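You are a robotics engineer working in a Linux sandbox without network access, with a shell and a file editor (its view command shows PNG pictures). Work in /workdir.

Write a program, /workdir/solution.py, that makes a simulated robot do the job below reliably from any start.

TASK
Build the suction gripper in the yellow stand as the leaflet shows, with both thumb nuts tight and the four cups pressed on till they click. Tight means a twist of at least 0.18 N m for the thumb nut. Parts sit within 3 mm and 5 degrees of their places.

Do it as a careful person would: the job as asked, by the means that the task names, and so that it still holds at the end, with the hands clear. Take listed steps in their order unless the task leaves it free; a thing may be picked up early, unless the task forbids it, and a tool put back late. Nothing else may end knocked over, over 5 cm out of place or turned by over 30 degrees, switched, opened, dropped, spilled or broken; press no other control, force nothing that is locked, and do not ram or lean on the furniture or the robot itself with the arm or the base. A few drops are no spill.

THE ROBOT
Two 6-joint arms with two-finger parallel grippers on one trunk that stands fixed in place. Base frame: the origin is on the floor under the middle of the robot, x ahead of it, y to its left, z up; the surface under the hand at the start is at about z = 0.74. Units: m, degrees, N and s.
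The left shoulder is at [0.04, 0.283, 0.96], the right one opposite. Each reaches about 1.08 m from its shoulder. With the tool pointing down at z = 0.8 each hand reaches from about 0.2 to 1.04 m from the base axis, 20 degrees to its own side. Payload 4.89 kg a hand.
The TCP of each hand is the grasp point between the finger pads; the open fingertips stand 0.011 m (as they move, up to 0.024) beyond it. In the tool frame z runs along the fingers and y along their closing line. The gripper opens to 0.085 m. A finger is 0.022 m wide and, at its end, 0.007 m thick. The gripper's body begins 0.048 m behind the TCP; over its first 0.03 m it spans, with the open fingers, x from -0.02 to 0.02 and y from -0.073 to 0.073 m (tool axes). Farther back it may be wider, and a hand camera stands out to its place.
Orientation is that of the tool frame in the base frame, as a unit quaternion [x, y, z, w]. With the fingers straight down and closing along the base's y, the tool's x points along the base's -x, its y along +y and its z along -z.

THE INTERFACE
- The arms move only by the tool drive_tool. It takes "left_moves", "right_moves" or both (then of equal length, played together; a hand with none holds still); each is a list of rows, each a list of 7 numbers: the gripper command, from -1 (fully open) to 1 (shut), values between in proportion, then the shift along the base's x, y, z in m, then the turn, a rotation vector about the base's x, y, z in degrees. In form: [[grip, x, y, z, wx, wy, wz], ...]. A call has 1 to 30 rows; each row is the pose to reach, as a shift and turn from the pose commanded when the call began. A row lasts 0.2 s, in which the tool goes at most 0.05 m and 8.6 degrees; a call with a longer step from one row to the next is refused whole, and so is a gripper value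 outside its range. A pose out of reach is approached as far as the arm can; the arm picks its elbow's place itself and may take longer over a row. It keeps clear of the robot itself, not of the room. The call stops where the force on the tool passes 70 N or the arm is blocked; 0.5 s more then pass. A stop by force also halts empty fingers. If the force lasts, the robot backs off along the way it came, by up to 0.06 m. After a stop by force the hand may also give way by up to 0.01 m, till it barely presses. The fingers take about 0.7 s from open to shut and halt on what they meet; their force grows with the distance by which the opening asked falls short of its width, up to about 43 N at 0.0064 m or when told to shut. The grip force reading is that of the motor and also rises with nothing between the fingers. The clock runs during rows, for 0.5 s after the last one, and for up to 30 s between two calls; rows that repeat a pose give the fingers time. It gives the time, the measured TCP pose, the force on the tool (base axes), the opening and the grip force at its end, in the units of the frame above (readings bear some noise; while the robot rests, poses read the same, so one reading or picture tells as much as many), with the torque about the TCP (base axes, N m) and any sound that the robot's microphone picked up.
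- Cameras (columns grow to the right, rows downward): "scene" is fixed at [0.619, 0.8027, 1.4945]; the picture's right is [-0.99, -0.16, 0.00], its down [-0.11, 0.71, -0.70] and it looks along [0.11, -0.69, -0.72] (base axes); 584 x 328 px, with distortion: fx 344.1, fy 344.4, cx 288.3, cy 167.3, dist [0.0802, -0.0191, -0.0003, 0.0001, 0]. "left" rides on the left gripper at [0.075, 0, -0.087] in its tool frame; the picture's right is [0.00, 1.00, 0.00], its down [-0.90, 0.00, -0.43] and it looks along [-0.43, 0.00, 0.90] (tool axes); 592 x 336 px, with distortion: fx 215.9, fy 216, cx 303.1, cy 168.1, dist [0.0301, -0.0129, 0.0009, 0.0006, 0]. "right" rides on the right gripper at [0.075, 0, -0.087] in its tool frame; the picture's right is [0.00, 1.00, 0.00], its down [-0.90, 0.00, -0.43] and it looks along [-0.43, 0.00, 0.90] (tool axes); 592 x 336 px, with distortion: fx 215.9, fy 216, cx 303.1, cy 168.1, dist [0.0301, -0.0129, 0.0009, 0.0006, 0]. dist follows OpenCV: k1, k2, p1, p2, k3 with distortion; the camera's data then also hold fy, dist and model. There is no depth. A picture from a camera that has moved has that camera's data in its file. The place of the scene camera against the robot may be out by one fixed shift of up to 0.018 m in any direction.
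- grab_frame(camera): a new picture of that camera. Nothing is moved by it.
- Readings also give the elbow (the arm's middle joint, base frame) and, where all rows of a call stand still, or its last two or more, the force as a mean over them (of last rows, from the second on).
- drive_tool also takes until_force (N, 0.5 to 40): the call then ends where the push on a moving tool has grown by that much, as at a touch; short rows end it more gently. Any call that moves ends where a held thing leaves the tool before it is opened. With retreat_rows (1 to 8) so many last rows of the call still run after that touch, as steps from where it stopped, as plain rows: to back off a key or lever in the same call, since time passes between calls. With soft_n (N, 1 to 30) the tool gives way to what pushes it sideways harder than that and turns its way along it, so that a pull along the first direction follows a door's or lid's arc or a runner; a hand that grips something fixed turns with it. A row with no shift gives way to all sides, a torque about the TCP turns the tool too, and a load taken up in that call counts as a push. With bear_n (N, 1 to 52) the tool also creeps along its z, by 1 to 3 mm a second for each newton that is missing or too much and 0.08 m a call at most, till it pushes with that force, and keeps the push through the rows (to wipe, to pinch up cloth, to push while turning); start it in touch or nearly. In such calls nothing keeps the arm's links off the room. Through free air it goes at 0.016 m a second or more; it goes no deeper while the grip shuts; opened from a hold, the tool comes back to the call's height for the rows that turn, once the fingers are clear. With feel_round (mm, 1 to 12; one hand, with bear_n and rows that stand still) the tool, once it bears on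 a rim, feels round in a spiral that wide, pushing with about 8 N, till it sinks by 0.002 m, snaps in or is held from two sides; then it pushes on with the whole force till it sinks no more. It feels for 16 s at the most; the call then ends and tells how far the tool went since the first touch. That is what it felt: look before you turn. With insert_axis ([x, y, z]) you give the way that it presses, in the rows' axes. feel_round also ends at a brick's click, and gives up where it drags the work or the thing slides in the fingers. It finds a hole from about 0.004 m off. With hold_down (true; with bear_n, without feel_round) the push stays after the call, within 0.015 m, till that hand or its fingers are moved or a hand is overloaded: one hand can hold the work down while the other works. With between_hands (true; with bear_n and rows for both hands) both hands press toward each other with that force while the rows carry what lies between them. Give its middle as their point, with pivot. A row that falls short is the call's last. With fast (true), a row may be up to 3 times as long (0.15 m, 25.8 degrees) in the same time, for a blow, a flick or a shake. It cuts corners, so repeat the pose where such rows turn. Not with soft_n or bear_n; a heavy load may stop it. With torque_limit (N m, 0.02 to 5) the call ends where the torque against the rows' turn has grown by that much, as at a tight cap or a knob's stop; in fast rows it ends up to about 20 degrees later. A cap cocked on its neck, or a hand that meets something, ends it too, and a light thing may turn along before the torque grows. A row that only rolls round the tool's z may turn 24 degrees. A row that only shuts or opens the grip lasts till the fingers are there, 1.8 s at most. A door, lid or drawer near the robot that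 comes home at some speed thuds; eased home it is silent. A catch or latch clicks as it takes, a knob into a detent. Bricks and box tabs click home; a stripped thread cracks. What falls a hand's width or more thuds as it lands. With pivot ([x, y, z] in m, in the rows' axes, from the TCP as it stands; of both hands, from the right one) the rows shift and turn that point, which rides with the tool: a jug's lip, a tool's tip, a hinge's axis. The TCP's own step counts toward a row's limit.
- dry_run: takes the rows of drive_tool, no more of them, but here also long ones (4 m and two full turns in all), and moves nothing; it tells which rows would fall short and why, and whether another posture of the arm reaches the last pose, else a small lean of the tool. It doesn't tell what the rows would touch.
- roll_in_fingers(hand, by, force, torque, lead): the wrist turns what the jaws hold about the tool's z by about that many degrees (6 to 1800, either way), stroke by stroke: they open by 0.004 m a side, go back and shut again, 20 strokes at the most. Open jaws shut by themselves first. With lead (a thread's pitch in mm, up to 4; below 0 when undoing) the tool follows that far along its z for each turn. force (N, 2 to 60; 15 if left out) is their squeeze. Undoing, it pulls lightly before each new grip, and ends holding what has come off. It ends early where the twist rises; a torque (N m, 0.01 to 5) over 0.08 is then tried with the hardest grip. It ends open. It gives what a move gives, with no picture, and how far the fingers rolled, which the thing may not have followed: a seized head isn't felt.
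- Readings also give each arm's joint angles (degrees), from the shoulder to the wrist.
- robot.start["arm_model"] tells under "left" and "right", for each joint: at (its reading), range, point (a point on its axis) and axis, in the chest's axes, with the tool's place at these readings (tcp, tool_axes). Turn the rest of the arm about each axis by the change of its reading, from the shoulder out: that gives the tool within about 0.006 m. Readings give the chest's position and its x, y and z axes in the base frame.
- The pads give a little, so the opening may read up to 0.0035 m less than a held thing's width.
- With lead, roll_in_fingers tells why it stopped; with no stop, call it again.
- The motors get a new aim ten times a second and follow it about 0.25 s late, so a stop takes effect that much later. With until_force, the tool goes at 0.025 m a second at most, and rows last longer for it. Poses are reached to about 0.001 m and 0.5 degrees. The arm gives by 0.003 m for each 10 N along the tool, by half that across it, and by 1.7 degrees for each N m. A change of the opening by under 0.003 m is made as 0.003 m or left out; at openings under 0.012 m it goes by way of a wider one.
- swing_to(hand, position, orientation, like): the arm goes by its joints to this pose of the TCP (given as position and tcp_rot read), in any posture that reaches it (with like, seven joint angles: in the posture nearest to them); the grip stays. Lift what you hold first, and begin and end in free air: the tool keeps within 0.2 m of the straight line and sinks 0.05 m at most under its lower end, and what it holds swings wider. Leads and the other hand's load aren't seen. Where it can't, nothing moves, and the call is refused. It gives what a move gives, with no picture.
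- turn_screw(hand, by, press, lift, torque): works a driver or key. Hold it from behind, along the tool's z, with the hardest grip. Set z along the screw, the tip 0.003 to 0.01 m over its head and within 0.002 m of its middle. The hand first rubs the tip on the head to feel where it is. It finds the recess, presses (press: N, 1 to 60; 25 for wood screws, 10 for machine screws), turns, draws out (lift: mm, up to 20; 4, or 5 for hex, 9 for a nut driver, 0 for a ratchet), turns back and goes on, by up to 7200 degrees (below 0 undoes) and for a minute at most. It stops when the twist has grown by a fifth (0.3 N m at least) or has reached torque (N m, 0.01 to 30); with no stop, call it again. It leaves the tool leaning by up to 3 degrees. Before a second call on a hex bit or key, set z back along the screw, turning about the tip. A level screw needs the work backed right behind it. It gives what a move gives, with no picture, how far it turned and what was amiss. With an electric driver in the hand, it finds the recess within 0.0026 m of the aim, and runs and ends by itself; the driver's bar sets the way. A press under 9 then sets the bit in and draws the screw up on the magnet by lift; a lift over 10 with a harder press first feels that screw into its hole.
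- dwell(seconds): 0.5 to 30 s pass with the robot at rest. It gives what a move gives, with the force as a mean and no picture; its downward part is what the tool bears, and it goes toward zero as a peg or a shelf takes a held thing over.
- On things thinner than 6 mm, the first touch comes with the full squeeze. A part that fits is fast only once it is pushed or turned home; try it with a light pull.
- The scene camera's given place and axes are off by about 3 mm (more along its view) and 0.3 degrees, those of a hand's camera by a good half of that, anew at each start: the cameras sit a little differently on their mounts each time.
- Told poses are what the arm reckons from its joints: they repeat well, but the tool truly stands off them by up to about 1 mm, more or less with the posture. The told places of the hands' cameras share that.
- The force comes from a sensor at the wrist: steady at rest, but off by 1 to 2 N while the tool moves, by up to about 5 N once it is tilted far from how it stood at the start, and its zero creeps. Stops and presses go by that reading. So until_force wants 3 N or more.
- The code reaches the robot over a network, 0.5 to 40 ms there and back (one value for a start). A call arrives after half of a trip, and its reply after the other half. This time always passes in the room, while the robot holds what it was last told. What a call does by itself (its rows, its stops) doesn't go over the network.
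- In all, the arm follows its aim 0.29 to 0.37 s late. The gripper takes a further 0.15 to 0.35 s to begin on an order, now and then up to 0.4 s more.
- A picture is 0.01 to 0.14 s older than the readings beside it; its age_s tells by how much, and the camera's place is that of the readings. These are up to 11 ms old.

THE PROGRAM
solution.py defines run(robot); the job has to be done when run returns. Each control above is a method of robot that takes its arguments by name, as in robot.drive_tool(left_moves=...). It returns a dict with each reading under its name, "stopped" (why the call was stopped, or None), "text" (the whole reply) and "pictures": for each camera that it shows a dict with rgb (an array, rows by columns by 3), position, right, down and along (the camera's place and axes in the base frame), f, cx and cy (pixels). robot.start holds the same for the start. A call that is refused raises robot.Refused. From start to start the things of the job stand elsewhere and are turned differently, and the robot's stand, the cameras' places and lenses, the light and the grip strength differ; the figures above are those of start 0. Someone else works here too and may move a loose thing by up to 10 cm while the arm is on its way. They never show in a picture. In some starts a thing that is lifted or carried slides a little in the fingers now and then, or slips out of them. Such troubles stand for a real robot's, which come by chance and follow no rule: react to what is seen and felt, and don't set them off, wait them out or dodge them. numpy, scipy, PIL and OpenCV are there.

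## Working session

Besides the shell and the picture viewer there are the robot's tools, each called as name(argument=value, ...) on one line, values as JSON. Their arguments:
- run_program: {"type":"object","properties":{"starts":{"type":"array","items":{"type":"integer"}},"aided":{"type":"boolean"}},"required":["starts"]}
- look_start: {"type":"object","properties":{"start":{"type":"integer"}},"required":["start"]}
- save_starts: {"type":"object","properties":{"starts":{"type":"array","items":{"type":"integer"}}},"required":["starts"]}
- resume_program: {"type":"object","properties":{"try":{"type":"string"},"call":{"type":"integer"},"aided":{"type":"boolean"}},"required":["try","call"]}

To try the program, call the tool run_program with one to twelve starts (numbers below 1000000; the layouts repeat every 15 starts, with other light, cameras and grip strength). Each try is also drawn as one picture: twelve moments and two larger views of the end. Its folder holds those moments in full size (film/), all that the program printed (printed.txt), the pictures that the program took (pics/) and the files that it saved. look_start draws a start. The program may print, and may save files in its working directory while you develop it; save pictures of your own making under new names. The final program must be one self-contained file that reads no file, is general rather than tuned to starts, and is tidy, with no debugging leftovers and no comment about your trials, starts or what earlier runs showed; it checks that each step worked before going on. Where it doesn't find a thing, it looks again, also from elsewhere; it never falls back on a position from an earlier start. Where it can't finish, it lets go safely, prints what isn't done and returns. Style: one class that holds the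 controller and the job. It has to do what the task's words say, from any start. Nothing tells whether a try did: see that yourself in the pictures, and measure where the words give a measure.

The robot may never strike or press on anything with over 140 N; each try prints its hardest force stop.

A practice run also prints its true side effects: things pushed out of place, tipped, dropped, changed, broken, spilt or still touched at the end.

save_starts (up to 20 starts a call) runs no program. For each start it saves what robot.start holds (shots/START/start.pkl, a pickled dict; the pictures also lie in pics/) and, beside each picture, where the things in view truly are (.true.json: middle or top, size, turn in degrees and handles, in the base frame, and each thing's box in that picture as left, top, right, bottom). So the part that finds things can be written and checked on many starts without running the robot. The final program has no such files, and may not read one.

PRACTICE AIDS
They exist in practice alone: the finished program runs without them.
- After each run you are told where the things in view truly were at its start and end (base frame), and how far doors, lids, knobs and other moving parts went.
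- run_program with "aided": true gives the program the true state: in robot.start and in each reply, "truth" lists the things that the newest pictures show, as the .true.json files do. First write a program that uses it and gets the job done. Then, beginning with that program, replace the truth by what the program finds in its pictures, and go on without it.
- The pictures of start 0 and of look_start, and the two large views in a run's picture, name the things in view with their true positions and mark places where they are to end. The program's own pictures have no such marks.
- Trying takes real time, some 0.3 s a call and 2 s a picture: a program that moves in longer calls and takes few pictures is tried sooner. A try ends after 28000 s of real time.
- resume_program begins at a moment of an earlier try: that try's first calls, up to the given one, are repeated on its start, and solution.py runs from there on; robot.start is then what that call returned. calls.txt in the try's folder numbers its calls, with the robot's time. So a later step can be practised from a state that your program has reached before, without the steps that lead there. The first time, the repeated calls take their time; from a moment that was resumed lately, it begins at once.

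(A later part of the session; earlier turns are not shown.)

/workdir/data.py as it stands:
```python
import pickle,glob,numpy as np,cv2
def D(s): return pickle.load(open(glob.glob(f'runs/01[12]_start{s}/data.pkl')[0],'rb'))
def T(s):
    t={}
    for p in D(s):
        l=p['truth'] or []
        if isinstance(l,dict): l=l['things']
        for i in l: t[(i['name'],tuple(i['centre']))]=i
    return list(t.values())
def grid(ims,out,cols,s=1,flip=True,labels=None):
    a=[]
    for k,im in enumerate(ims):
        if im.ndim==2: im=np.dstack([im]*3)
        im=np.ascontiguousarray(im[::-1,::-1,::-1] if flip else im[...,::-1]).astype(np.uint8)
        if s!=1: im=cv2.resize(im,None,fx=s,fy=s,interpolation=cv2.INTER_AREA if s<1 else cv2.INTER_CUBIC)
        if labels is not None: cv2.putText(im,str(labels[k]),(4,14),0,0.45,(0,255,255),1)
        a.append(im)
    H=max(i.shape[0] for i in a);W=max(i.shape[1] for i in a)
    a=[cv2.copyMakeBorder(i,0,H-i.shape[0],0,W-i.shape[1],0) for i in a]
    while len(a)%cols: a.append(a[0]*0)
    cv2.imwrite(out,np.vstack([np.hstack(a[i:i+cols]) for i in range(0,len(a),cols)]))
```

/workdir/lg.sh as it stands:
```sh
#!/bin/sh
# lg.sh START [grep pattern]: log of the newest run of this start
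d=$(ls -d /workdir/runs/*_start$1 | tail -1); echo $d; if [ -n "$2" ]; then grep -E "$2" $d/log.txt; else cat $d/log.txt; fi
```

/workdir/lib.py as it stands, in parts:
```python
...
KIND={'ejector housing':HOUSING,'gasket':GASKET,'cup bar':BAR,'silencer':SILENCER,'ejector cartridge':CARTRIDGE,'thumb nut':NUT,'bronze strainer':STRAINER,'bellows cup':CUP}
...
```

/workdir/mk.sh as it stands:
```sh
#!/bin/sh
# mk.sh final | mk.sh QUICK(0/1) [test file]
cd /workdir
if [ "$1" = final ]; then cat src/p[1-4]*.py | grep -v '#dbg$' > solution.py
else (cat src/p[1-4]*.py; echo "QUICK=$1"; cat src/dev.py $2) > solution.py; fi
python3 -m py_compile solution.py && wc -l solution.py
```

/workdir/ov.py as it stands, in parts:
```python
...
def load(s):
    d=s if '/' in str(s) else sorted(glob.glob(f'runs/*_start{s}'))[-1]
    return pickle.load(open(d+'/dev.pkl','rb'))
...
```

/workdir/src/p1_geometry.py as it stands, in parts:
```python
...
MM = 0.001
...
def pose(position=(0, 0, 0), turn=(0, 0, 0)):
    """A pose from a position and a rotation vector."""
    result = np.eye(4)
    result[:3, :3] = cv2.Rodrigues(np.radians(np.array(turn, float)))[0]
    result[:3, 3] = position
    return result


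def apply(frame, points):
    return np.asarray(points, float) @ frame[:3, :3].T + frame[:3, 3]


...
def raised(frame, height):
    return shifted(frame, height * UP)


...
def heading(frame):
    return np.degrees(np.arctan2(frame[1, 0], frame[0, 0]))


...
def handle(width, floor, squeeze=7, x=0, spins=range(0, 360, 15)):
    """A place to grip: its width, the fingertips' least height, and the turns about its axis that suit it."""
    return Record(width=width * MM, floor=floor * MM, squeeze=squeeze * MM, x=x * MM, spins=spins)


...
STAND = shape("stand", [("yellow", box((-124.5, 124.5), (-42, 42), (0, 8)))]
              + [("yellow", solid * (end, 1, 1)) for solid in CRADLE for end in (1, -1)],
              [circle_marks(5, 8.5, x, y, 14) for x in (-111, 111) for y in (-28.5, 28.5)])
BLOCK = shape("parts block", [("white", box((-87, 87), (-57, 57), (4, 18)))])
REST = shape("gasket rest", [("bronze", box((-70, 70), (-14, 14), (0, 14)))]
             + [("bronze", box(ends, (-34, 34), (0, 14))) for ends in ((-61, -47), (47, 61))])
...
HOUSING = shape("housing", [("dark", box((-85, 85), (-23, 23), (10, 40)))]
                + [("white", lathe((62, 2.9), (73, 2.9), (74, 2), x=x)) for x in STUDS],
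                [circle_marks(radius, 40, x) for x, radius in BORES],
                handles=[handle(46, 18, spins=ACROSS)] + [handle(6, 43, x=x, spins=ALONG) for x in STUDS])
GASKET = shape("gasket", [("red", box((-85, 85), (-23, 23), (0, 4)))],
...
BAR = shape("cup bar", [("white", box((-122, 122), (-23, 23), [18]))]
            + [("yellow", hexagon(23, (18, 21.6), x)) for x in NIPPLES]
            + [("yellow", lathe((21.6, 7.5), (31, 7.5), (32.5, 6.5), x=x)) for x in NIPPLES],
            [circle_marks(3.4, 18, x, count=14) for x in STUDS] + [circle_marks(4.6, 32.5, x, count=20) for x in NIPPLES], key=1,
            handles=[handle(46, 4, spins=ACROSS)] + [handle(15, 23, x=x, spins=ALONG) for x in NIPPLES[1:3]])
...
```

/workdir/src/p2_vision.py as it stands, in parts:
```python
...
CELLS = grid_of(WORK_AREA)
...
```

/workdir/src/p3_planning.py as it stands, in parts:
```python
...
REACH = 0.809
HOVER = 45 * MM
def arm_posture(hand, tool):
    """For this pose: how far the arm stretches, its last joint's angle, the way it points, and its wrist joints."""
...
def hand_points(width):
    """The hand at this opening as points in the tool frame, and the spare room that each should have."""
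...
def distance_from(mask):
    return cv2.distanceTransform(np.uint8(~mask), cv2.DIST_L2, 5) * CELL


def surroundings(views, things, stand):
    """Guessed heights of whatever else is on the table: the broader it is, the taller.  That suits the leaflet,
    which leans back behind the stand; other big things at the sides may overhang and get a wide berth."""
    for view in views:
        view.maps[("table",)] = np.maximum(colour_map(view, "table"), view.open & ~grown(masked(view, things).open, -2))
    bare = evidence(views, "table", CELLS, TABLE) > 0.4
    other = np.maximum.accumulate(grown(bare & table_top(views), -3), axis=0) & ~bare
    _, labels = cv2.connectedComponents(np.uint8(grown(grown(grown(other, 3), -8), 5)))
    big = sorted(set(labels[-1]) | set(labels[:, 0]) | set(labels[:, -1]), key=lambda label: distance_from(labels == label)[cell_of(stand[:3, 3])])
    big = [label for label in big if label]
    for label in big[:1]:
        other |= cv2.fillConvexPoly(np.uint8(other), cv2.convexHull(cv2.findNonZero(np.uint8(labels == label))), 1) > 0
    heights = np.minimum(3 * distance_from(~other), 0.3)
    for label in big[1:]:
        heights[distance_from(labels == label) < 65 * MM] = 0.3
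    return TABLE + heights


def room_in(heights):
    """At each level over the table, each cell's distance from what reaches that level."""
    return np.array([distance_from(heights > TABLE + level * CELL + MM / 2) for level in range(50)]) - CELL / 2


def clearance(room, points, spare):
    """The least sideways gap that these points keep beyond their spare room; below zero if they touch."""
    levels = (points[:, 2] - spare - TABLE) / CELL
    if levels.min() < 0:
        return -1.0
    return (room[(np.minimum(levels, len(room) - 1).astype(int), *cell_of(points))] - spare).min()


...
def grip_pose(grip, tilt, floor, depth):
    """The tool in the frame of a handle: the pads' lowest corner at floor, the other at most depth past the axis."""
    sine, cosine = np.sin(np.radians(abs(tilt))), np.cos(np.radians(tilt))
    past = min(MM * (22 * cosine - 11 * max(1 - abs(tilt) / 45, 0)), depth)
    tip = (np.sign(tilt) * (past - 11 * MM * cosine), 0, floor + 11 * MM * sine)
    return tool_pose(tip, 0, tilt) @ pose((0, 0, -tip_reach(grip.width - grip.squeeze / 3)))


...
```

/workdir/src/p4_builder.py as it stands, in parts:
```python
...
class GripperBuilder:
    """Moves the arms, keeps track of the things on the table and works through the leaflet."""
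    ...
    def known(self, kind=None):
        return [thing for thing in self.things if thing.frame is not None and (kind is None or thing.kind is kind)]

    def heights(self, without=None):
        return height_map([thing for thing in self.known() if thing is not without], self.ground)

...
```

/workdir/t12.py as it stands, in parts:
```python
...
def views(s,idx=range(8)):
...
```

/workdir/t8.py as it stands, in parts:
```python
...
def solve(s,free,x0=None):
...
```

```bash
cd /workdir; cat > t26.py <<'E'
from lib import *
W=pickle.load(open("worlds.pkl","rb")); K={k.name:k for k in list(KIND.values())+[STAND,BLOCK,REST]}
for n,kind in ((2,HOUSING),(12,HOUSING),(13,BAR)):
    b=GripperBuilder(Record(start={})); th,b.top,b.ground=W[n]; b.things=[Record(kind=K[k],frame=f) for k,f in th]
    p=b.known(kind)[0]; room=room_in(b.heights(p)); g=kind.handles[0]; print(n,p.frame[:3,3].round(3),round(heading(p.frame)))
    for x in (0,-25,25):
     for sp in (0,180):
      o=[]
      for tilt in (-30,-20,-10,0,10,20,30):
        t=p.frame@pose((x*MM,0,0),(0,0,sp))@grip_pose(g,tilt,g.floor,1); a=arm_posture('left',t); pts,spare=hand_points(0.06)
        o.append('%.0f/%.0f/%.0f'%((REACH-arm_posture('left',raised(t,HOVER)).stretch)*1e3,clearance(room,apply(t,pts),spare)*1e3,clearance(room,a.joints,0.06)*1e3))
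      print(x,'roll %.0f'%a.roll,*o)
E
python3 t26.py
```

```text
2 [0.948 0.313 0.74 ] -74
0 roll -83 -40/87/64 -20/78/33 -1/59/-1 17/41/-22 34/21/-29 49/3/-22 63/-9/-36
0 roll 115 63/-9/-36 49/21/-22 34/57/-29 17/81/-22 -1/99/-1 -20/91/33 -40/83/64
-25 roll -85 -27/75/44 -9/54/13 10/33/-13 27/16/-27 42/-4/-27 57/-9/-23 69/-9/-59
-25 roll 113 69/-9/-59 57/-4/-23 42/30/-27 27/57/-27 10/75/-13 -9/94/13 -27/89/44
25 roll -81 -53/78/64 -32/92/53 -12/83/20 7/67/-10 25/46/-28 42/28/-28 56/11/-23
25 roll 116 56/11/-23 42/46/-28 25/81/-28 7/104/-10 -12/96/20 -32/86/53 -53/76/64
12 [0.956 0.303 0.74 ] 121
0 roll 130 84/15/-3 61/43/-8 36/68/-16 8/63/-12 -21/51/6 -51/38/34 -81/29/19
0 roll -65 -81/31/19 -51/48/34 -21/62/6 8/61/-12 36/43/-16 61/29/-8 84/15/-3
-25 roll 132 71/36/-3 47/57/-15 21/51/-17 -8/48/-4 -37/42/23 -68/29/24 -99/20/7
-25 roll -63 -99/21/7 -68/37/24 -37/44/23 -8/48/-4 21/51/-17 47/51/-15 71/36/-3
25 roll 129 97/-4/-23 75/24/-1 50/48/-14 24/68/-17 -5/63/-6 -34/51/19 -63/39/28
25 roll -66 -63/43/28 -34/63/19 -5/56/-6 24/41/-17 50/25/-14 75/12/-1 97/-4/-23
13 [0.961 0.07  0.74 ] -101
0 roll -96 -82/10/106 -72/29/99 -62/29/89 -53/29/81 -46/31/71 -41/31/61 -37/31/54
0 roll 101 -37/31/54 -41/31/61 -46/31/71 -53/29/81 -62/29/89 -72/29/99 -82/10/106
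-25 roll -98 -75/27/101 -65/34/91 -57/34/84 -49/34/76 -43/36/64 -39/36/56 -36/36/49
-25 roll 99 -36/36/49 -39/36/56 -43/36/64 -49/34/76 -57/34/84 -65/34/91 -75/27/101
25 roll -94 -90/5/111 -79/20/104 -68/24/95 -58/24/86 -50/26/76 -43/26/67 -38/26/59
25 roll 103 -38/26/59 -43/26/67 -50/26/76 -58/24/86 -68/24/95 -79/20/104 -90/5/111
```

```bash
cd /workdir; python3 - <<'E'
from data import *
ims=[D(2)[i]['rgb'] for i in (0,1)]+[cv2.imread('shots/%d/pics/000_scene.png'%s)[...,::-1] for s in (2,12)]
grid(ims,'pics/a.png',2,s=1.2,flip=False)
E
ls runs/015_start0/film | head -20; grep -n -m3 -A2 -B2 stopped runs/015_start0/log.txt | cut -c1-200
```

```text
00_0s.png
01_30s.png
02_56s.png
03_77s.png
04_106s.png
05_137s.png
06_176s.png
07_237s.png
08_340s.png
09_402s.png
10_498s.png
11_588s.png
29-   37 host stand 0.673 [-0.931 0.517 0.000] -0.195
30-   45   found thumb nut 0.346 [1.008 0.217 0.754] 0.000
31:   48 stopped stopped in row 14 (left hand): the force on the tool passed  [0.915 0.585 0.835] (3.800 -3.300 0.600)
32:   50 stopped stopped in row 5 (left hand): the force on the tool passed i [0.920 0.594 0.826] (24.1 -0.300 -23.5)
33-   50   found thumb nut 0.165 [0.885 0.676 0.751] 0.000
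34:   52 stopped stopped in row 4 (left hand): the force on the tool passed i [0.922 0.611 0.852] (7.800 -2.000 -0.900)
35-   56 stopped stopped in row 4 (left hand): the force on the tool passed i [0.894 0.610 0.812] (64.1 11.5 -9.000)
36-   77   found thumb nut 0.102 [0.918 0.252 0.794] 90
```

View /workdir/pics/a.png

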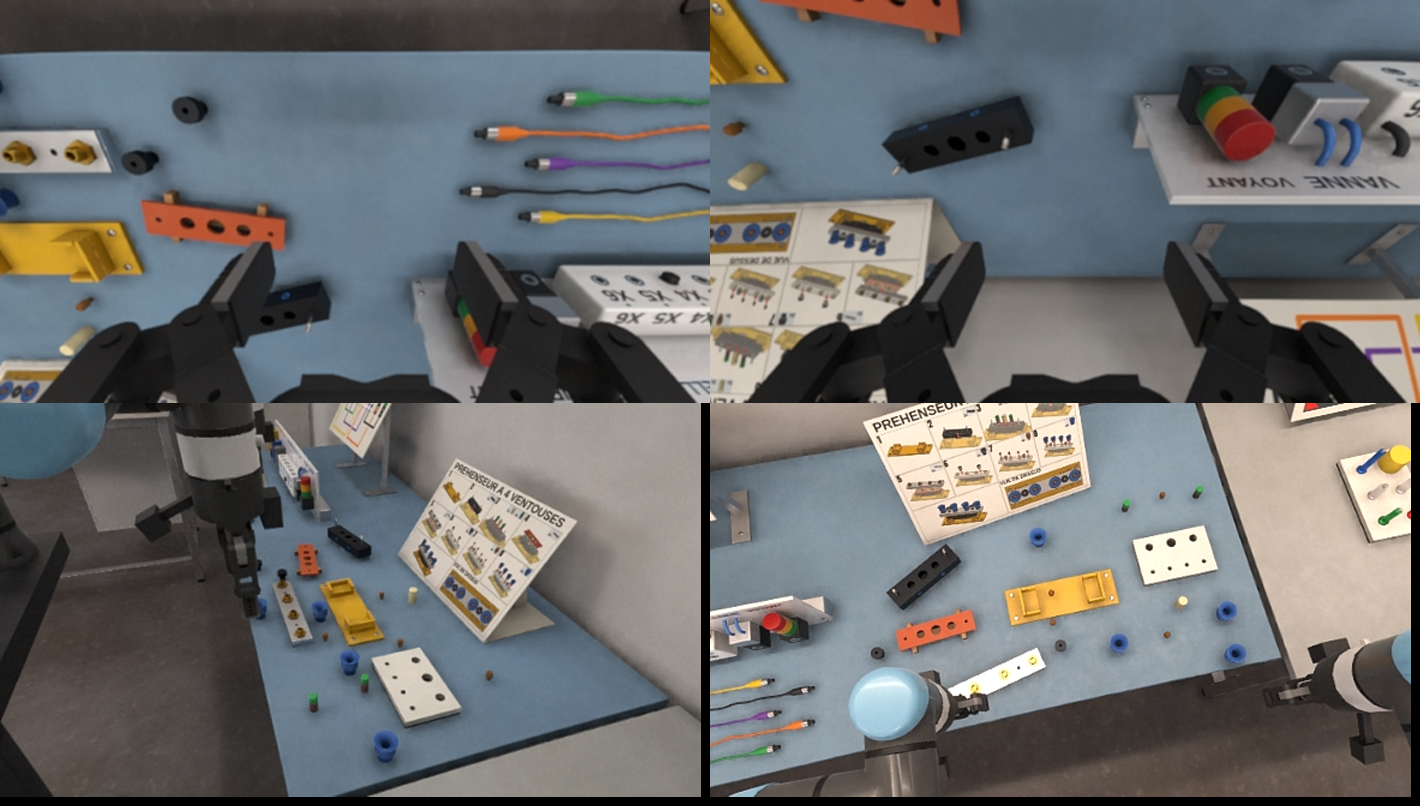

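```bash
cd /workdir; python3 - <<'E'
from t12 import *
import json
V=views(2,[0,1]); v=V[1]
def ray(v,u): d=v.axes.T@np.linalg.solve(v.matrix,[*u,1]); return d
d=ray(v,(382,168))
for z in (0.82,0.86,0.88,0.9,0.92,0.94): print(z,(v.place+d*(z-v.place[2])/d[2]).round(3))
d=ray(v,((1146-710)/1.2,135/1.2)); print('base',(v.place+d*(0.745-v.place[2])/d[2]).round(3))
c=json.load(open('shots/2/pics/000_scene.json')); print(c)
for u in ((312/1.2,(458-403)/1.2),(320/1.2,(518-403)/1.2)):
    d=np.array([c['right'],c['down'],c['along']]).T@[(u[0]-c['cx'])/c['f'],(u[1]-c['cy'])/c['f'],1]; p=np.array(c['position'])
    print((p+d*(0.55-p[1])/d[1]).round(3))
E
```

```text
0.82 [1.004 0.566 0.82 ]
0.86 [0.963 0.545 0.86 ]
0.88 [0.943 0.535 0.88 ]
0.9 [0.923 0.524 0.9  ]
0.92 [0.902 0.513 0.92 ]
0.94 [0.882 0.503 0.94 ]
base [0.957 0.544 0.745]
{'position': [0.5863, -0.7824, 1.3694], 'right': [0.9515, -0.3075, 0.0], 'down': [-0.1796, -0.5558, -0.8117], 'along': [0.2496, 0.7724, -0.5841], 'f': 355.1, 'cx': 288.3, 'cy': 167.3, 'fy': 355.4, 'dist': [0.0802, -0.0191, -0.0003, 0.0001, 0], 'model': 'radial', 'age_s': 0.111}
[0.904 0.55  0.956]
[0.922 0.55  0.749]
```

```bash
cd /workdir; python3 - <<'E'
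p='/workdir/src/p3_planning.py'; s=open(p).read()
s=s.replace("heights[distance_from(labels == label) < 65 * MM] = 0.3","heights[distance_from((labels == label) | np.roll(labels == label, -14, axis=0) & (CELLS[..., 0] < 1)) < 38 * MM] = 0.3")
s=s.replace("other big things at the sides may overhang and get a wide berth.","other big things may overhang their fronts and get a wide berth.")
open(p,'w').write(s)
p='/workdir/src/p1_geometry.py'; s=open(p).read()
s=s.replace("handle(6, 43, x=x","handle(6, 43, squeeze=4.5, x=x")
open(p,'w').write(s)
E
python3 t12.py; python3 t13.py 2 12 4; ./mk.sh 1
```

```text
2 1s |hous lh10 L0 |sile l35 L0 |cart R10 R0 |gask L0 |cup  L0 |thum L0 R0 |stra L-20 L0 R0 R20 |cup L0 L0 R0 R0
12 2s clear l0 |hous lh10 L-10 |sile R0 |cart r25 L0 R20 |gask L0 |cup  L0 |thum L0 R0 |stra L10 L0 R0 R20 |cup l35 L0 L0 R0 R0
4 1s |hous L20 |sile L0 |cart L20 R10 |gask L0 |cup  L0 |thum L0 l5 R0 |stra L0 L10 R10 R0 |cup L0 R20 R10 R0
1283 solution.py
```

run_program(starts=[2,3,13,6])

```text
start 2: the program ran to its end; ended at 656 s after 397 calls; force stops 0; side effects: none; picture: runs/017_start2/film.png
truly, at the start (base frame, m): ejector housing middle [0.948, 0.313, 0.777], turned -74.0 degrees; ejector cartridge middle [0.692, -0.26, 0.759], turned -122.0 degrees; ejector cartridge middle [0.797, -0.244, 0.759], turned 44.0 degrees; silencer middle [1.013, -0.002, 0.759], turned -12.0 degrees; gasket middle [0.808, 0.263, 0.756], turned -99.0 degrees; cup bar middle [0.713, 0.042, 0.756], turned -90.0 degrees; bronze strainer middle [0.944, 0.033, 0.75], turned -40.0 degrees; bronze strainer middle [1.042, -0.291, 0.75], turned -93.0 degrees; bronze strainer middle [0.765, -0.079, 0.75], turned -51.0 degrees; bronze strainer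 middle [0.915, -0.148, 0.75], turned -104.0 degrees; thumb nut middle [0.669, 0.272, 0.753], turned 6.0 degrees; thumb nut middle [0.724, 0.201, 0.753], turned 23.0 degrees; bellows cup middle [0.78, -0.39, 0.76], turned 55.0 degrees; bellows cup middle [0.775, 0.0, 0.76], turned 87.0 degrees; bellows cup middle [0.641, 0.055, 0.76], turned -176.0 degrees; bellows cup middle [0.786, -0.185, 0.76], turned 84.0 degrees
truly, at the end (base frame, m): ejector housing middle [0.85, 0.009, 0.789], turned -90.0 degrees; gasket middle [0.85, 0.01, 0.794], turned -90.0 degrees; cup bar middle [0.85, 0.009, 0.812], turned -89.0 degrees; bronze strainer middle [0.848, 0.111, 0.83], turned 38.0 degrees; bronze strainer middle [0.85, -0.093, 0.83], turned 179.0 degrees; bronze strainer middle [0.849, 0.043, 0.83], turned -111.0 degrees; bronze strainer middle [0.85, -0.025, 0.83], turned -107.0 degrees; thumb nut middle [0.85, 0.077, 0.833], turned 165.0 degrees; thumb nut middle [0.85, -0.059, 0.833], turned 167.0 degrees; bellows cup middle [0.85, -0.093, 0.839], turned 131.0 degrees; bellows cup middle [0.849, 0.043, 0.839], turned 28.0 degrees; bellows cup middle [0.849, 0.111, 0.839], turned 178.0 degrees; bellows cup middle [0.85, -0.025, 0.839], turned 163.0 degrees; black plug middle [0.765, 0.597, 0.747], turned 171.0 degrees; gasket rest middle [0.809, 0.263, 0.747], turned -99.0 degrees; yellow plug middle [0.8, 0.677, 0.747], turned 171.0 degrees

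start 3: the program ran to its end; ended at 668 s after 415 calls; force stops 0; side effects: none; picture: runs/017_start3/film.png
truly, at the start (base frame, m): ejector housing middle [0.952, 0.283, 0.777], turned 92.0 degrees; ejector cartridge middle [0.778, -0.382, 0.759], turned 139.0 degrees; ejector cartridge middle [0.702, -0.325, 0.759], turned -61.0 degrees; silencer middle [0.77, 0.06, 0.759], turned -70.0 degrees; gasket middle [0.764, 0.305, 0.756], turned -84.0 degrees; cup bar middle [0.692, 0.018, 0.756], turned -81.0 degrees; bronze strainer middle [0.947, -0.066, 0.75], turned 99.0 degrees; bronze strainer middle [0.707, -0.267, 0.75], turned -98.0 degrees; bronze strainer middle [0.844, 0.03, 0.758], turned 120.0 degrees; bronze strainer middle [0.782, -0.245, 0.75], turned 125.0 degrees; thumb nut middle [0.657, 0.299, 0.753], turned -109.0 degrees; thumb nut middle [0.685, 0.193, 0.753], turned -80.0 degrees; bellows cup middle [1.017, -0.221, 0.76], turned -23.0 degrees; bellows cup middle [0.942, -0.126, 0.76], turned 121.0 degrees; bellows cup middle [0.776, -0.183, 0.76], turned 101.0 degrees; bellows cup middle [0.666, -0.209, 0.76], turned 176.0 degrees
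truly, at the end (base frame, m): ejector housing middle [0.85, 0.01, 0.789], turned 90.0 degrees; gasket middle [0.85, 0.01, 0.794], turned -90.0 degrees; cup bar middle [0.85, 0.011, 0.812], turned -90.0 degrees; bronze strainer middle [0.85, 0.045, 0.83], turned 158.0 degrees; bronze strainer middle [0.849, -0.091, 0.83], turned -31.0 degrees; bronze strainer middle [0.85, 0.113, 0.83], turned 60.0 degrees; bronze strainer middle [0.85, -0.023, 0.83], turned 169.0 degrees; thumb nut middle [0.85, 0.078, 0.833], turned 53.0 degrees; thumb nut middle [0.85, -0.058, 0.833], turned 81.0 degrees; bellows cup middle [0.849, -0.091, 0.839], turned -94.0 degrees; bellows cup middle [0.85, 0.113, 0.839], turned -178.0 degrees; bellows cup middle [0.85, 0.045, 0.839], turned 68.0 degrees; bellows cup middle [0.849, -0.023, 0.839], turned 123.0 degrees; orange plug middle [0.695, 0.602, 0.747], turned 171.0 degrees; gasket rest middle [0.764, 0.305, 0.747], turned -84.0 degrees; black plug middle [0.765, 0.597, 0.747], turned 171.0 degrees

start 13: the program ran to its end; ended at 593 s after 355 calls; force stops 0; side effects: none; picture: runs/017_start13/film.png
truly, at the start (base frame, m): ejector housing middle [0.701, 0.261, 0.777], turned 97.0 degrees; ejector cartridge middle [1.002, -0.273, 0.759], turned 1.0 degrees; ejector cartridge middle [0.948, -0.286, 0.759], turned 62.0 degrees; silencer middle [0.73, 0.066, 0.759], turned 125.0 degrees; gasket middle [0.845, 0.346, 0.756], turned -78.0 degrees; cup bar middle [0.961, 0.07, 0.756], turned -101.0 degrees; bronze strainer middle [0.747, -0.005, 0.75], turned 153.0 degrees; bronze strainer middle [0.799, -0.059, 0.75], turned 123.0 degrees; bronze strainer middle [0.813, -0.268, 0.75], turned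 7.0 degrees; bronze strainer middle [0.861, -0.293, 0.75], turned 110.0 degrees; thumb nut middle [0.717, 0.387, 0.753], turned -86.0 degrees; thumb nut middle [0.854, 0.486, 0.753], turned 123.0 degrees; bellows cup middle [0.671, 0.115, 0.76], turned -132.0 degrees; bellows cup middle [0.664, -0.071, 0.76], turned 90.0 degrees; bellows cup middle [0.734, -0.063, 0.76], turned 64.0 degrees; bellows cup middle [0.994, -0.21, 0.76], turned -79.0 degrees
truly, at the end (base frame, m): ejector housing middle [0.85, 0.11, 0.789], turned 90.0 degrees; gasket middle [0.85, 0.111, 0.794], turned -90.0 degrees; cup bar middle [0.85, 0.111, 0.812], turned -91.0 degrees; bronze strainer middle [0.747, -0.005, 0.75], turned 153.0 degrees; bronze strainer middle [0.799, -0.059, 0.75], turned 123.0 degrees; bronze strainer middle [0.743, -0.294, 0.75], turned -148.0 degrees; bronze strainer middle [0.861, -0.293, 0.75], turned 110.0 degrees; thumb nut middle [0.717, 0.387, 0.753], turned -86.0 degrees; thumb nut middle [0.854, 0.486, 0.753], turned 123.0 degrees; bellows cup middle [0.671, 0.115, 0.76], turned -132.0 degrees; bellows cup middle [0.664, -0.071, 0.76], turned 90.0 degrees; bellows cup middle [0.734, -0.063, 0.76], turned 64.0 degrees; bellows cup middle [0.994, -0.21, 0.76], turned -79.0 degrees; orange plug middle [0.695, 0.702, 0.747], turned 171.0 degrees; gasket rest middle [0.843, 0.346, 0.747], turned -78.0 degrees; black plug middle [0.765, 0.697, 0.747], turned 171.0 degrees
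Stopped: the cup bar won't go home
Not done: 1 x cup bar
Not done: 2 x thumb nut
Not done: 4 x strainer
Not done: 4 x cup

start 6: the program ran to its end; ended at 567 s after 296 calls; force stops 0; side effects: none; picture: runs/017_start6/film.png
truly, at the start (base frame, m): ejector housing middle [0.949, 0.35, 0.777], turned 83.0 degrees; ejector cartridge middle [0.975, -0.262, 0.759], turned 69.0 degrees; ejector cartridge middle [0.747, -0.049, 0.759], turned 168.0 degrees; silencer middle [0.707, -0.196, 0.759], turned 105.0 degrees; gasket middle [0.755, 0.23, 0.756], turned -75.0 degrees; cup bar middle [0.68, 0.001, 0.756], turned -90.0 degrees; bronze strainer middle [0.683, -0.319, 0.75], turned -107.0 degrees; bronze strainer middle [0.86, 0.05, 0.758], turned -11.0 degrees; bronze strainer middle [0.786, -0.257, 0.75], turned 110.0 degrees; bronze strainer middle [0.766, -0.34, 0.75], turned -32.0 degrees; thumb nut middle [0.71, 0.358, 0.753], turned 13.0 degrees; thumb nut middle [1.007, 0.146, 0.753], turned 54.0 degrees; bellows cup middle [0.76, 0.102, 0.76], turned -75.0 degrees; bellows cup middle [0.85, -0.409, 0.76], turned -147.0 degrees; bellows cup middle [0.943, 0.064, 0.76], turned 146.0 degrees; bellows cup middle [0.946, -0.11, 0.76], turned 58.0 degrees
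truly, at the end (base frame, m): ejector housing middle [0.85, 0.01, 0.789], turned -90.0 degrees; ejector cartridge middle [0.993, -0.26, 0.748], turned 103.0 degrees; ejector cartridge middle [0.849, 0.044, 0.787], turned 146.0 degrees; silencer middle [0.85, 0.01, 0.787], turned 105.0 degrees; gasket middle [0.755, 0.23, 0.756], turned -75.0 degrees; cup bar middle [0.68, 0.001, 0.756], turned -90.0 degrees; bronze strainer middle [0.683, -0.319, 0.75], turned -107.0 degrees; bronze strainer middle [0.727, -0.036, 0.75], turned -12.0 degrees; bronze strainer middle [0.766, -0.34, 0.75], turned -32.0 degrees; thumb nut middle [0.71, 0.358, 0.753], turned 13.0 degrees; thumb nut middle [1.007, 0.146, 0.753], turned 54.0 degrees; bellows cup middle [0.76, 0.102, 0.76], turned -75.0 degrees; bellows cup middle [0.85, -0.409, 0.76], turned -147.0 degrees; bellows cup middle [0.9, 0.199, 0.76], turned 163.0 degrees; bellows cup middle [0.946, -0.11, 0.76], turned 58.0 degrees; gasket rest middle [0.755, 0.23, 0.747], turned -75.0 degrees
Stopped: the hand can't get at the cartridge
Not done: 2 x cartridge
Not done: 1 x gasket
Not done: 1 x cup bar
Not done: 2 x thumb nut
Not done: 4 x strainer
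Not done: 4 x cup
```

```bash
cd /workdir; ./lg.sh 13 | grep -v -E 'found|grip|held' | cut -c1-150 | sed -n 28,75p; ./lg.sh 6 | grep -v -E 'found|grip|held'| cut -c1-150 | sed -n 14,70p
```

```text
  269 PLAN gasket final left 14.4 (0.844 0.345 0.771 -77 0)>(0.850 0.112 0.809 -90 0)
  276 sight 0.67 [-0.6 -1.3 0.8] [-0.2 0.0 -0.4]
  279 hover 0.78 [0.3 0.1] -0.21
  287 in hand 0.78 [-0.0 0.0 -0.7] [0.7 -0.8 -0.0]
  294 pressed [0.2 -0.5 33.1] (-0.60 0.10 1.20) False
  302 sits 0.68 [0.5 -0.0 1.0]
  302 PLAN cup bar stage left 12.8 (0.963 0.104 0.789 -11 15)>(0.735 0.244 0.789 4 15)
  305 hover 0.63 [1.1 0.2] -0.28
  314 in hand 0.44 [0.4 0.7 -1.2] [1.3 -0.2 -0.0]
  320 put down [-0.3 -0.2 -0.4]
  322 PLAN cup bar final left 18.9 (0.740 0.210 0.766 -86 0)>(0.850 0.111 0.822 -91 0)
  326 sight 0.70 [-0.2 -0.2 0.8] [-0.0 -0.0 -0.0]
  328 hover 0.71 [-0.7 -0.4] -0.14
  336 in hand 0.61 [-0.2 0.6 -0.2] [0.1 1.3 -0.2]
  344 pressed [0.4 -0.3 -0.2] (-0.20 0.30 -1.90) True
  347 sits 0.28 [-0.3 -0.8 27.9]
  347 PLAN cup bar final left 19.0 (0.849 0.110 0.850 -90 0)>(0.850 0.111 0.822 -91 0)
  349 sight 0.00 [-0.0 0.0 0.0] [0.0 0.0 0.0]
  350 hover 0.09 [-1.2 -0.7] 0.71
  350 SEARCH cup bar [0.849 0.110 0.740]
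  356 spotted cup bar 0.68 [0.850 0.110 0.812] 1.57
  356 PLAN cup bar final left 19.0 (0.850 0.110 0.822 -91 0)>(0.850 0.111 0.822 -91 0)
  362 sight 0.00 [-0.0 0.0 0.0] [0.0 0.0 0.0]
  363 hover 0.23 [-0.2 -0.8] -0.05
  363 SEARCH cup bar [0.850 0.110 0.740]
  369 spotted cup bar 0.69 [0.849 0.110 0.812] 0.00
  369 PLAN cup bar final left 19.0 (0.849 0.110 0.822 -91 0)>(0.850 0.111 0.822 -91 0)
  375 sight 0.00 [-0.0 0.0 0.0] [0.0 0.0 0.0]
  377 hover 0.22 [0.6 -0.6] 0.04
  377 SEARCH cup bar [0.849 0.110 0.740]
  383 spotted cup bar 0.65 [0.849 0.110 0.812] 0.00
  383 PLAN cup bar final left 19.0 (0.849 0.110 0.822 -91 0)>(0.850 0.111 0.822 -91 0)
  389 sight 0.00 [-0.0 0.0 0.0] [0.0 0.0 0.0]
  390 hover 0.21 [0.4 -0.7] -0.06
  390 SEARCH cup bar [0.849 0.110 0.740]
  396 spotted cup bar 0.65 [0.849 0.110 0.812] 0.00
  396 PLAN cup bar final left 19.0 (0.849 0.110 0.822 -91 0)>(0.850 0.111 0.822 -91 0)
  402 sight 0.00 [-0.0 0.0 0.0] [0.0 0.0 0.0]
  404 hover 0.22 [0.1 -0.3] -0.03
  404 SEARCH cup bar [0.849 0.110 0.740]
  410 spotted cup bar 0.66 [0.849 0.110 0.813] 1.87
  410 PLAN cup bar final left 19.0 (0.850 0.110 0.822 -91 0)>(0.850 0.111 0.822 -91 0)
  416 sight 0.00 [-0.0 0.0 0.0] [0.0 0.0 0.0]
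  418 hover 0.21 [0.3 0.0] -0.05
  418 SEARCH cup bar [0.849 0.110 0.740]
  424 spotted cup bar 0.68 [0.850 0.110 0.812] 1.74
  424 PLAN cup bar final left 19.0 (0.850 0.111 0.822 -91 0)>(0.850 0.111 0.822 -91 0)
  430 sight 0.00 [-0.0 0.0 0.0] [0.0 0.0 0.0]
  274 PLAN silencer final left 19.5 (0.706 -0.197 0.791 -30 0)>(0.850 0.009 0.819 -30 0)
  277 sight 0.63 [0.3 0.5 -0.5] [-0.0 -0.1 0.1]
  279 hover 0.80 [0.5 1.5] 0.00
  288 in hand 0.73 [0.0 0.0 -0.8] [0.0 0.0 0.0]
  294 pressed [-0.0 0.1 -0.8] (-0.10 0.10 0.30) True
  296 sits 0.62 [-0.2 0.2 2.7]
  296 PLAN cartridge final left 19.1 (0.747 -0.050 0.791 -75 0)>(0.850 0.043 0.819 -90 0)
  299 sight 0.61 [-0.4 1.9 1.7] [0.4 -0.1 0.0]
  302 hover 0.81 [-0.0 0.7] 0.00
  310 in hand 0.22 [0.0 0.0 0.5] [0.0 0.0 0.0]
  314 pressed [-0.3 -0.1 22.1] (-0.60 -0.10 -0.70) False
  324 sits 0.84 [0.4 0.2 5.0]
  324 PLAN cartridge final left 19.0 (0.850 0.045 0.824 -90 0)>(0.850 0.045 0.819 -90 0)
  326 sight 0.65 [0.5 0.0 0.7] [0.3 0.2 0.2]
  327 hover 0.64 [0.2 0.3] 0.00
  334 pressed [0.2 0.0 4.9] (0.20 -0.90 0.70) False
  343 in hand 0.29 [0.0 0.0 0.1] [0.0 0.0 0.0]
  346 put down [0.1 0.0 21.8]
  349 SEARCH cartridge [0.850 0.046 0.740]
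  371 spotted cartridge 0.37 [0.856 0.034 0.800] 90
  371 PLAN cartridge final right 8.9 (0.970 -0.265 0.794 15 20)>(0.851 0.041 0.822 105 20)
  379 sight 0.75 [-0.9 -0.0 0.0] [0.7 0.7 -0.3]
  382 hover 0.88 [1.5 1.7] 0.00
  392 in hand 0.47 [0.0 0.0 0.1] [0.0 0.0 0.0]
  400 pressed [-0.6 -0.0 30.3] (1.00 -0.40 2.00) False
  417 FELT [-2.1 0.2 30.0] (2.60 -0.10 7.20) False 
  421 in hand 0.69 [0.0 0.0 8.9] [0.0 0.0 0.0]
  427 put down [0.2 0.0 0.1]
  430 PLAN cartridge final right 9.6 (0.974 -0.262 0.793 15 10)>(0.850 0.043 0.821 105 10)
  433 sight 0.81 [0.3 -0.3 0.1] [0.3 0.1 0.2]
  437 hover 0.83 [-1.1 -0.8] 0.00
  447 in hand 0.47 [0.0 0.0 -2.5] [0.0 0.0 0.0]
  453 pressed [-0.3 -0.6 14.1] (0.80 -0.30 1.30) False
  470 FELT [-2.2 -0.5 13.7] (2.90 -0.80 6.80) False 
  475 in hand 0.02 [0.0 0.0 5.1] [0.0 0.0 0.0]
  481 put down [0.0 0.1 -3.2]
  484 PLAN cartridge final right 9.6 (0.974 -0.263 0.793 15 10)>(0.850 0.043 0.821 105 10)
  488 sight 0.81 [-0.1 0.1 -0.1] [0.3 0.1 -0.0]
  491 hover 0.02 [0.6 -1.8] 0.00
  491 SEARCH cartridge [0.975 -0.263 0.740]
  498 spotted cartridge 0.61 [0.993 -0.260 0.748] 90
  498 PLAN cartridge None
  498 PLAN aside cup stage left 17.8 (0.941 0.064 0.779 -30 15)>(0.897 0.201 0.779 -15 15)
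  506 hover 0.92 [-0.7 0.9] 0.00
  514 in hand 0.42 [0.0 0.0 0.1] [0.0 0.0 0.0]
  520 put down [-0.2 -0.4 0.5]
  523 PLAN cartridge None
  523 PLAN aside strainer stage left 19.9 (0.760 0.030 0.774 -15 0)>(0.760 0.030 0.774 -15 0)
  526 hover 0.80 [0.2 -0.0] 0.00
  534 in hand 0.44 [0.0 0.0 0.7] [0.0 0.0 0.0]
  540 put down [0.0 -0.0 0.6]
  543 PLAN cartridge None
  543 PLAN aside strainer stage left 19.9 (0.760 0.030 0.774 -15 0)>(0.760 0.030 0.774 -15 0)
  545 hover 0.00 [0.0 0.0] 0.00
  545 SEARCH strainer [0.760 0.030 0.740]
  563 spotted strainer 0.58 [0.727 -0.036 0.751] 180
  563 PLAN cartridge None
```

```bash
cd /workdir; cat > sm.py <<'E'
"""sm.py START... : one line per insertion"""
import sys,glob,re
for s in sys.argv[1:]:
    d=s if '/' in s else sorted(glob.glob(f'/workdir/runs/*_start{s}'))[-1]; print(d); line=''
    for l in open(d+'/log.txt'):
        m=re.match(r'\s*(\d+) +(.*)',l)
        if not m: print(l.rstrip()[:150]); continue
        t,r=m.groups(); w=r.split()
        if w[0] in('found','grip','held'): continue
        if w[0]=='PLAN':
            print(line); mm=re.match(r'PLAN (.*) (final|stage) (\w)\w+ \S+ \(.* (\S+) (\S+)\)>\(.* (\S+) (\S+)\)',r)
            line=t+' '+('%s %s %s/%s'%(mm[1][:10],mm[3].upper() if mm[2]=='final' else mm[3],mm[6],mm[7]) if mm else r)
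        elif w[0]=='hover': line+=' |hov '+w[1]
        elif w[0]=='sight': line+=' |si '+' '.join(w[1:5])
        elif w[0]=='in': line+=' |ih '+w[2]+' '+(w[5][:-1] if w[3]=='[0.0' and w[4]=='0.0' else ' '.join(w[3:]))
        elif w[0]=='pressed': line+=' |pr '+' '.join(w[1:4])
        elif w[0]=='FELT': line+=' |FELT '+' '.join(w[1:4])+('' if 'True' in r else ' NO')
        elif w[0]=='rolled': line+=' |roll '+('tight ' if 'torque asked' in r else '' if 'None' in r else r[7:60])+w[-1][:-1]
        else: line+=' |'+r[:70]
    print(line)
E
python3 sm.py 2 3; ./lg.sh 13 FELT; ./lg.sh 6 FELT
```

```text
/workdir/runs/017_start2
 |spotted strainer 0.79 [1.042 -0.291 0.751] 0.00
76 housing l 16/10 |hov 0.58 |ih 0.73 [1.0 0.3 -1.5] [-0.1 -0.3 0.2] |put down [-0.0 -0.2 -0.9]
99 housing L -90/0 |si 0.87 [-0.4 0.5 -0.2] |hov 0.75 |ih 0.75 [-0.2 0.0 -1.0] [0.1 0.6 0.0] |pr [0.4 -0.7 -1.1] |sits 0.54 [-0.0 0.4 0.4]
125 silencer l -15/35 |hov 0.83 |ih 0.75 0.0 |put down [-0.7 0.5 0.1]
145 silencer L -15/0 |si 0.58 [0.9 -0.8 -1.0] |hov 0.85 |ih 0.61 -1.2 |pr [-0.2 0.1 -1.3] |sits 0.50 [-0.2 -0.1 3.5]
170 cartridge R 75/10 |si 0.85 [0.0 0.5 -0.4] |hov 0.83 |ih 0.51 -0.1 |pr [-0.0 0.1 0.1] |sits 0.75 [0.2 -0.1 1.4]
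204 cartridge R 90/0 |si 0.71 [-0.1 -0.1 -0.4] |hov 0.83 |ih 0.35 0.8 |pr [-0.3 0.2 0.6] |sits 0.77 [-0.3 -0.3 2.4]
230 gasket L -90/0 |si 0.65 [-0.9 0.5 0.1] |hov 0.78 |ih 0.75 [-0.1 -0.2 -0.9] [0.6 -0.3 0.0] |pr [-0.3 0.5 32.6] |FELT [-0.6 -1.2 2.4] |sits 0.67 [-0.5 -0.4 -0.2]
266 cup bar L -90/0 |si 0.65 [0.0 0.0 0.4] |hov 0.72 |ih 0.64 [-0.2 0.2 -0.7] [-0.3 0.9 0.1] |pr [0.4 -0.5 -0.7] |sits 0.35 [-0.4 -1.2 -1.5]
290 thumb nut L -14/0 |si 0.71 [1.0 0.6 -0.6] |hov 0.85 |ih 0.71 -0.4 |pr [0.2 0.3 5.6] |sits 0.85 [0.4 0.1 5.1]
336 thumb nut R 16/0 |si 0.67 [-0.2 0.3 -0.0] |hov 0.91 |ih 0.83 -0.2 |pr [-0.5 -0.7 5.6] |sits 0.92 [-0.2 -0.6 4.9]
381 strainer L -89/-20 |si 0.33 [-0.2 -0.3 -0.4] |hov 0.86 |ih 0.45 -1.7 |pr [-0.3 -0.0 -1.3] |sits 0.27 [-0.1 -0.1 1.2]
407 strainer L -90/0 |si 0.33 [-0.1 -0.3 -0.7] |hov 0.80 |ih 0.38 -0.3 |pr [-0.3 0.3 -0.3] |sits 0.54 [-0.3 0.0 -1.8]
430 strainer R 91/0 |si 0.33 [0.3 1.3 -0.3] |hov 0.87 |ih 0.46 0.1 |pr [0.4 -0.4 0.3] |sits 0.57 [0.2 -0.1 -0.7]
458 strainer R -90/20 |si 0.44 [-0.4 -2.0 -0.9] |hov 0.77 |ih 0.62 0.1 |pr [0.6 0.0 0.2] |sits 0.58 [0.3 0.0 -0.3]
487 cup L -74/0 |si 0.52 [0.5 0.7 -0.2] |hov 0.87 |ih 0.38 -0.7 |pr [1.0 0.0 -2.0] |FELT [-0.2 -1.4 -1.7] NO |ih 0.80 2.5 |put down [0.5 -0.1 0.1]
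541 cup L -74/0 |si 0.53 [-0.5 -1.0 -0.0] |hov 0.86 |ih 0.39 -0.9 |pr [1.0 -0.0 -1.9] |sits 0.69 [1.0 0.0 0.2]
569 cup L -74/0 |si 0.54 [0.2 -0.6 -1.0] |hov 0.86 |ih 0.41 -1.2 |pr [-0.0 0.0 -1.7] |sits 0.80 [0.4 0.0 -1.5]
593 cup R 91/0 |si 0.27 [0.4 1.4 -0.5] |hov 0.81 |ih 0.18 -0.7 |pr [0.6 0.3 -9.5] |sits 0.76 [-0.3 0.0 -0.2]
625 cup R 75/0 |si 0.45 [-0.2 -0.3 -0.3] |hov 0.82 |ih 0.32 -0.3 |pr [0.4 -0.5 -1.1] |sits 0.79 [0.3 -0.2 0.7]
/workdir/runs/017_start3
 |spotted thumb nut 0.85 [0.685 0.193 0.754] 0.00 |spotted strainer 0.41 [0.844 0.030 0.759] 0.00 |spotted strainer 0.82 [0.782 -0.245 0.751] 0.00
69 aside stra l -15/0 |hov 0.30 |ih 0.32 0.1 |put down [0.2 -0.5 0.4]
92 housing L -90/0 |si 0.82 [0.1 0.1 -0.6] |hov 0.63 |ih 0.72 [0.3 0.1 -0.3] [0.1 -0.3 -0.0] |pr [0.0 0.1 -0.2] |sits 0.60 [-0.0 1.1 0.7]
119 silencer L -15/0 |si 0.62 [-0.1 -1.1 -0.2] |hov 0.79 |ih 0.57 -1.3 |pr [-0.1 0.1 -1.2] |sits 0.66 [-0.2 0.3 -0.3]
140 cartridge R 75/10 |si 0.70 [0.5 0.4 -0.6] |hov 0.88 |ih 0.52 0.1 |pr [0.1 0.3 0.0] |sits 0.82 [-0.1 -0.0 1.5]
172 cartridge R 90/0 |si 0.56 [0.2 -0.2 -0.6] |hov 0.83 |ih 0.31 0.9 |pr [0.3 0.4 0.9] |sits 0.81 [-0.0 -0.3 2.7]
195 gasket L -90/0 |si 0.52 [-0.7 1.2 0.9] |hov 0.80 |ih 0.79 [0.0 -0.1 -1.4] [0.7 -1.0 -0.0] |pr [0.5 -0.6 32.2] |FELT [-0.1 -0.6 2.3] |sits 0.74 [0.2 0.1 0.0]
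229 cup bar L -90/0 |si 0.71 [0.0 -0.1 0.5] |hov 0.69 |ih 0.59 [-0.2 0.7 -0.2] [-0.1 1.1 0.1] |pr [0.4 -0.0 -0.0] |sits 0.38 [-0.3 -0.9 -0.7]
253 thumb nut L -1/0 |si 0.66 [0.5 0.2 -0.5] |hov 0.84 |ih 0.84 -0.2 |pr [-0.4 -0.6 6.1] |sits 0.93 [-0.2 -0.5 3.7]
294 thumb nut R 29/0 |si 0.76 [0.9 0.6 -0.9] |hov 0.87 |ih 0.78 -0.1 |pr [0.4 -0.9 5.7] |sits 0.89 [0.2 -0.9 4.9]
339 strainer L -91/0 |si 0.25 [-1.5 -0.1 0.3] |hov 0.86 |ih 0.41 0.6 |pr [0.1 -0.5 0.8] |sits 0.58 [-0.2 -0.0 2.0]
368 strainer R 90/10 |si 0.29 [0.4 -0.4 0.1] |hov 0.79 |ih 0.33 0.9 |pr [-0.5 0.3 0.9] |sits 0.63 [-0.4 -0.0 0.9]
397 strainer R 89/10 |si 0.24 [0.5 1.0 -0.6] |hov 0.73 |ih 0.40 0.4 |pr [-0.0 -0.2 0.6] |sits 0.57 [0.0 -0.0 -1.3]
416 strainer R 89/0 |si 0.23 [0.6 -0.8 0.1] |hov 0.78 |ih 0.49 0.5 |pr [-0.3 0.1 0.5] |sits 0.56 [-0.1 0.0 1.3]
436 cup R 74/20 |si 0.54 [-1.3 -0.4 -0.4] |hov 0.91 |ih 0.43 -0.1 |pr [1.2 -0.1 3.0] |sits 0.70 [-0.1 0.2 0.9]
463 cup L -76/10 |si 0.55 [0.0 1.4 0.3] |hov 0.91 |ih 0.44 -0.3 |pr [1.2 0.5 1.4] |FELT [0.5 -0.9 -6.1] |sits 0.71 [-0.3 -0.3 1.1]
497 cup R 75/0 |si 0.52 [1.0 -0.2 -0.8] |hov 0.90 |STOPPED  10 (right hand): the held thing left the tool; the commanded  |LOST cup 26.8 False |SEARCH cup [0.789 -0.086 0.740] |spotted cup 0.86 [0.760 -0.099 0.758] 84
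526 cup r 30/25 |hov 0.83 |ih 0.25 1.7 |put down [0.3 -0.3 3.6]
552 cup R 75/0 |si 0.53 [-0.3 -0.0 -0.8] |hov 0.93 |ih 0.27 -0.4 |pr [2.9 -0.5 -1.2] |FELT [3.1 2.3 -7.6] NO |ih 0.12 6.2 |put down [0.1 0.3 -1.1]
593 cup R 75/0 |si 0.51 [-0.7 0.0 -0.9] |hov 0.92
598 cup R 74/0 |si 0.52 [0.2 -0.3 -0.7] |hov 0.95 |ih 0.28 -0.6 |pr [1.3 -0.5 -3.1] |sits 0.77 [-0.2 -0.0 0.2]
623 cup R 59/20 |si 0.69 [0.2 -0.1 -0.7] |hov 0.00 |SEARCH cup [1.018 -0.223 0.740] |spotted cup 0.81 [0.996 -0.304 0.760] 0.00
634 cup R -76/10 |si 0.60 [0.1 -0.0 -0.4] |hov 0.90 |ih 0.39 -0.0 |pr [0.1 -0.6 -0.9] |sits 0.69 [0.1 -0.2 0.3]
/workdir/runs/017_start13
  181 FELT [1.2 -0.7 -1.0] (0.50 -0.50 -0.80) True : it sank and bears again, or is held from
  208 FELT [-1.3 -1.5 -1.0] (0.60 1.90 1.40) True : it sank and bears again, or is held from
  266 FELT [-0.5 -0.3 0.4] (-0.50 -0.40 1.60) True ): it sank and bears again, or is held fro
  298 FELT [0.3 -1.1 2.7] (-0.30 0.10 1.40) True : it sank and bears again, or is held from
/workdir/runs/017_start6
  321 FELT [2.0 -1.7 0.6] (-2.00 0.20 0.70) True : it sank and bears again, or is held from
  341 FELT [-2.0 0.2 4.6] (2.00 -0.30 0.30) False : it sank and bears again, or is held from
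  417 FELT [-2.1 0.2 30.0] (2.60 -0.10 7.20) False 
  470 FELT [-2.2 -0.5 13.7] (2.90 -0.80 6.80) False 
```

```bash
cd /workdir; ./lg.sh 2 | awk '$1>=487 && $1<=570' | cut -c1-140 | grep -E 'grip|held|press|FELT|sits'; awk '{print}' runs/017_start2/calls.txt | grep -E ' (50[0-9]|51[0-9])\.[0-9]' | cut -c1-160;  ./lg.sh 3 | awk '$1>=436' | cut -c1-140 | grep -E 'grip|held|press|FELT'; python3 ov.py 2 487 660 held,inhand,sits
```

```text
  487 sits 0.58 [0.3 0.0 -0.3]
  503 grip 32.6 21.4 [0.1 -0.5 0.6]
  503 held 0.36 [0.6 0.1 0.6]
  512 pressed [1.0 0.0 -2.0] (0.00 0.10 16.4) False
  529 FELT [-0.2 -1.4 -1.7] (4.30 -1.80 7.70) False 
  552 grip 32.3 17.1 [0.4 -0.2 1.0]
  552 held 0.40 [0.1 -0.1 1.0]
  566 pressed [1.0 -0.0 -1.9] (-1.40 2.90 17.3) True
  569 sits 0.69 [1.0 0.0 0.2]
307 501.0 s drive_tool
308 503.2 s drive_tool
309 503.2 s grab_frame
310 506.3 s drive_tool
311 506.3 s grab_frame
312 507.4 s drive_tool
313 512.4 s drive_tool
  447 grip 32 22.4 [-0.3 -0.2 0.8]
  447 held 0.44 [-0.1 0.0 0.9]
  460 pressed [1.2 -0.1 3.0] (0.60 0.20 -3.40) True
  479 grip 32.5 22.5 [0.4 0.0 0.8]
  479 held 0.45 [0.3 -0.1 0.8]
  492 pressed [1.2 0.5 1.4] (1.40 0.60 -0.70) False
  495 FELT [0.5 -0.9 -6.1] (-3.10 0.30 1.70) True : it sank and bears again, or is held from
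  513 grip 33.5 23.4 [0.2 -0.2 0.8]
  513 held 0.46 [-0.1 -0.3 0.8]
  516 STOPPED  10 (right hand): the held thing left the tool; the commanded pose is now th [0.789 -0.086 0.883] (-0.50 -0.10 -1.60)
  538 grip 33.5 23.6 [-0.3 0.1 -0.3]
  538 held 0.35 [0.7 0.2 0.5]
  562 grip 33.5 23.1 [0.2 0.4 1.6]
  562 held 0.50 [-0.4 -0.0 1.6]
  575 pressed [2.9 -0.5 -1.2] (3.30 -1.60 17.1) False
  581 FELT [3.1 2.3 -7.6] (-2.30 -0.10 3.40) False ): it sank and bears again, or is held fro
  608 grip 33.3 23.2 [0.2 -0.0 1.0]
  608 held 0.47 [0.1 0.0 1.0]
  620 pressed [1.3 -0.5 -3.1] (1.90 -0.60 0.50) True
  648 grip 33.5 22.9 [-0.6 0.2 0.9]
  648 held 0.44 [-0.4 -0.2 1.0]
  662 pressed [0.1 -0.6 -0.9] (0.50 -0.80 0.70) True
```

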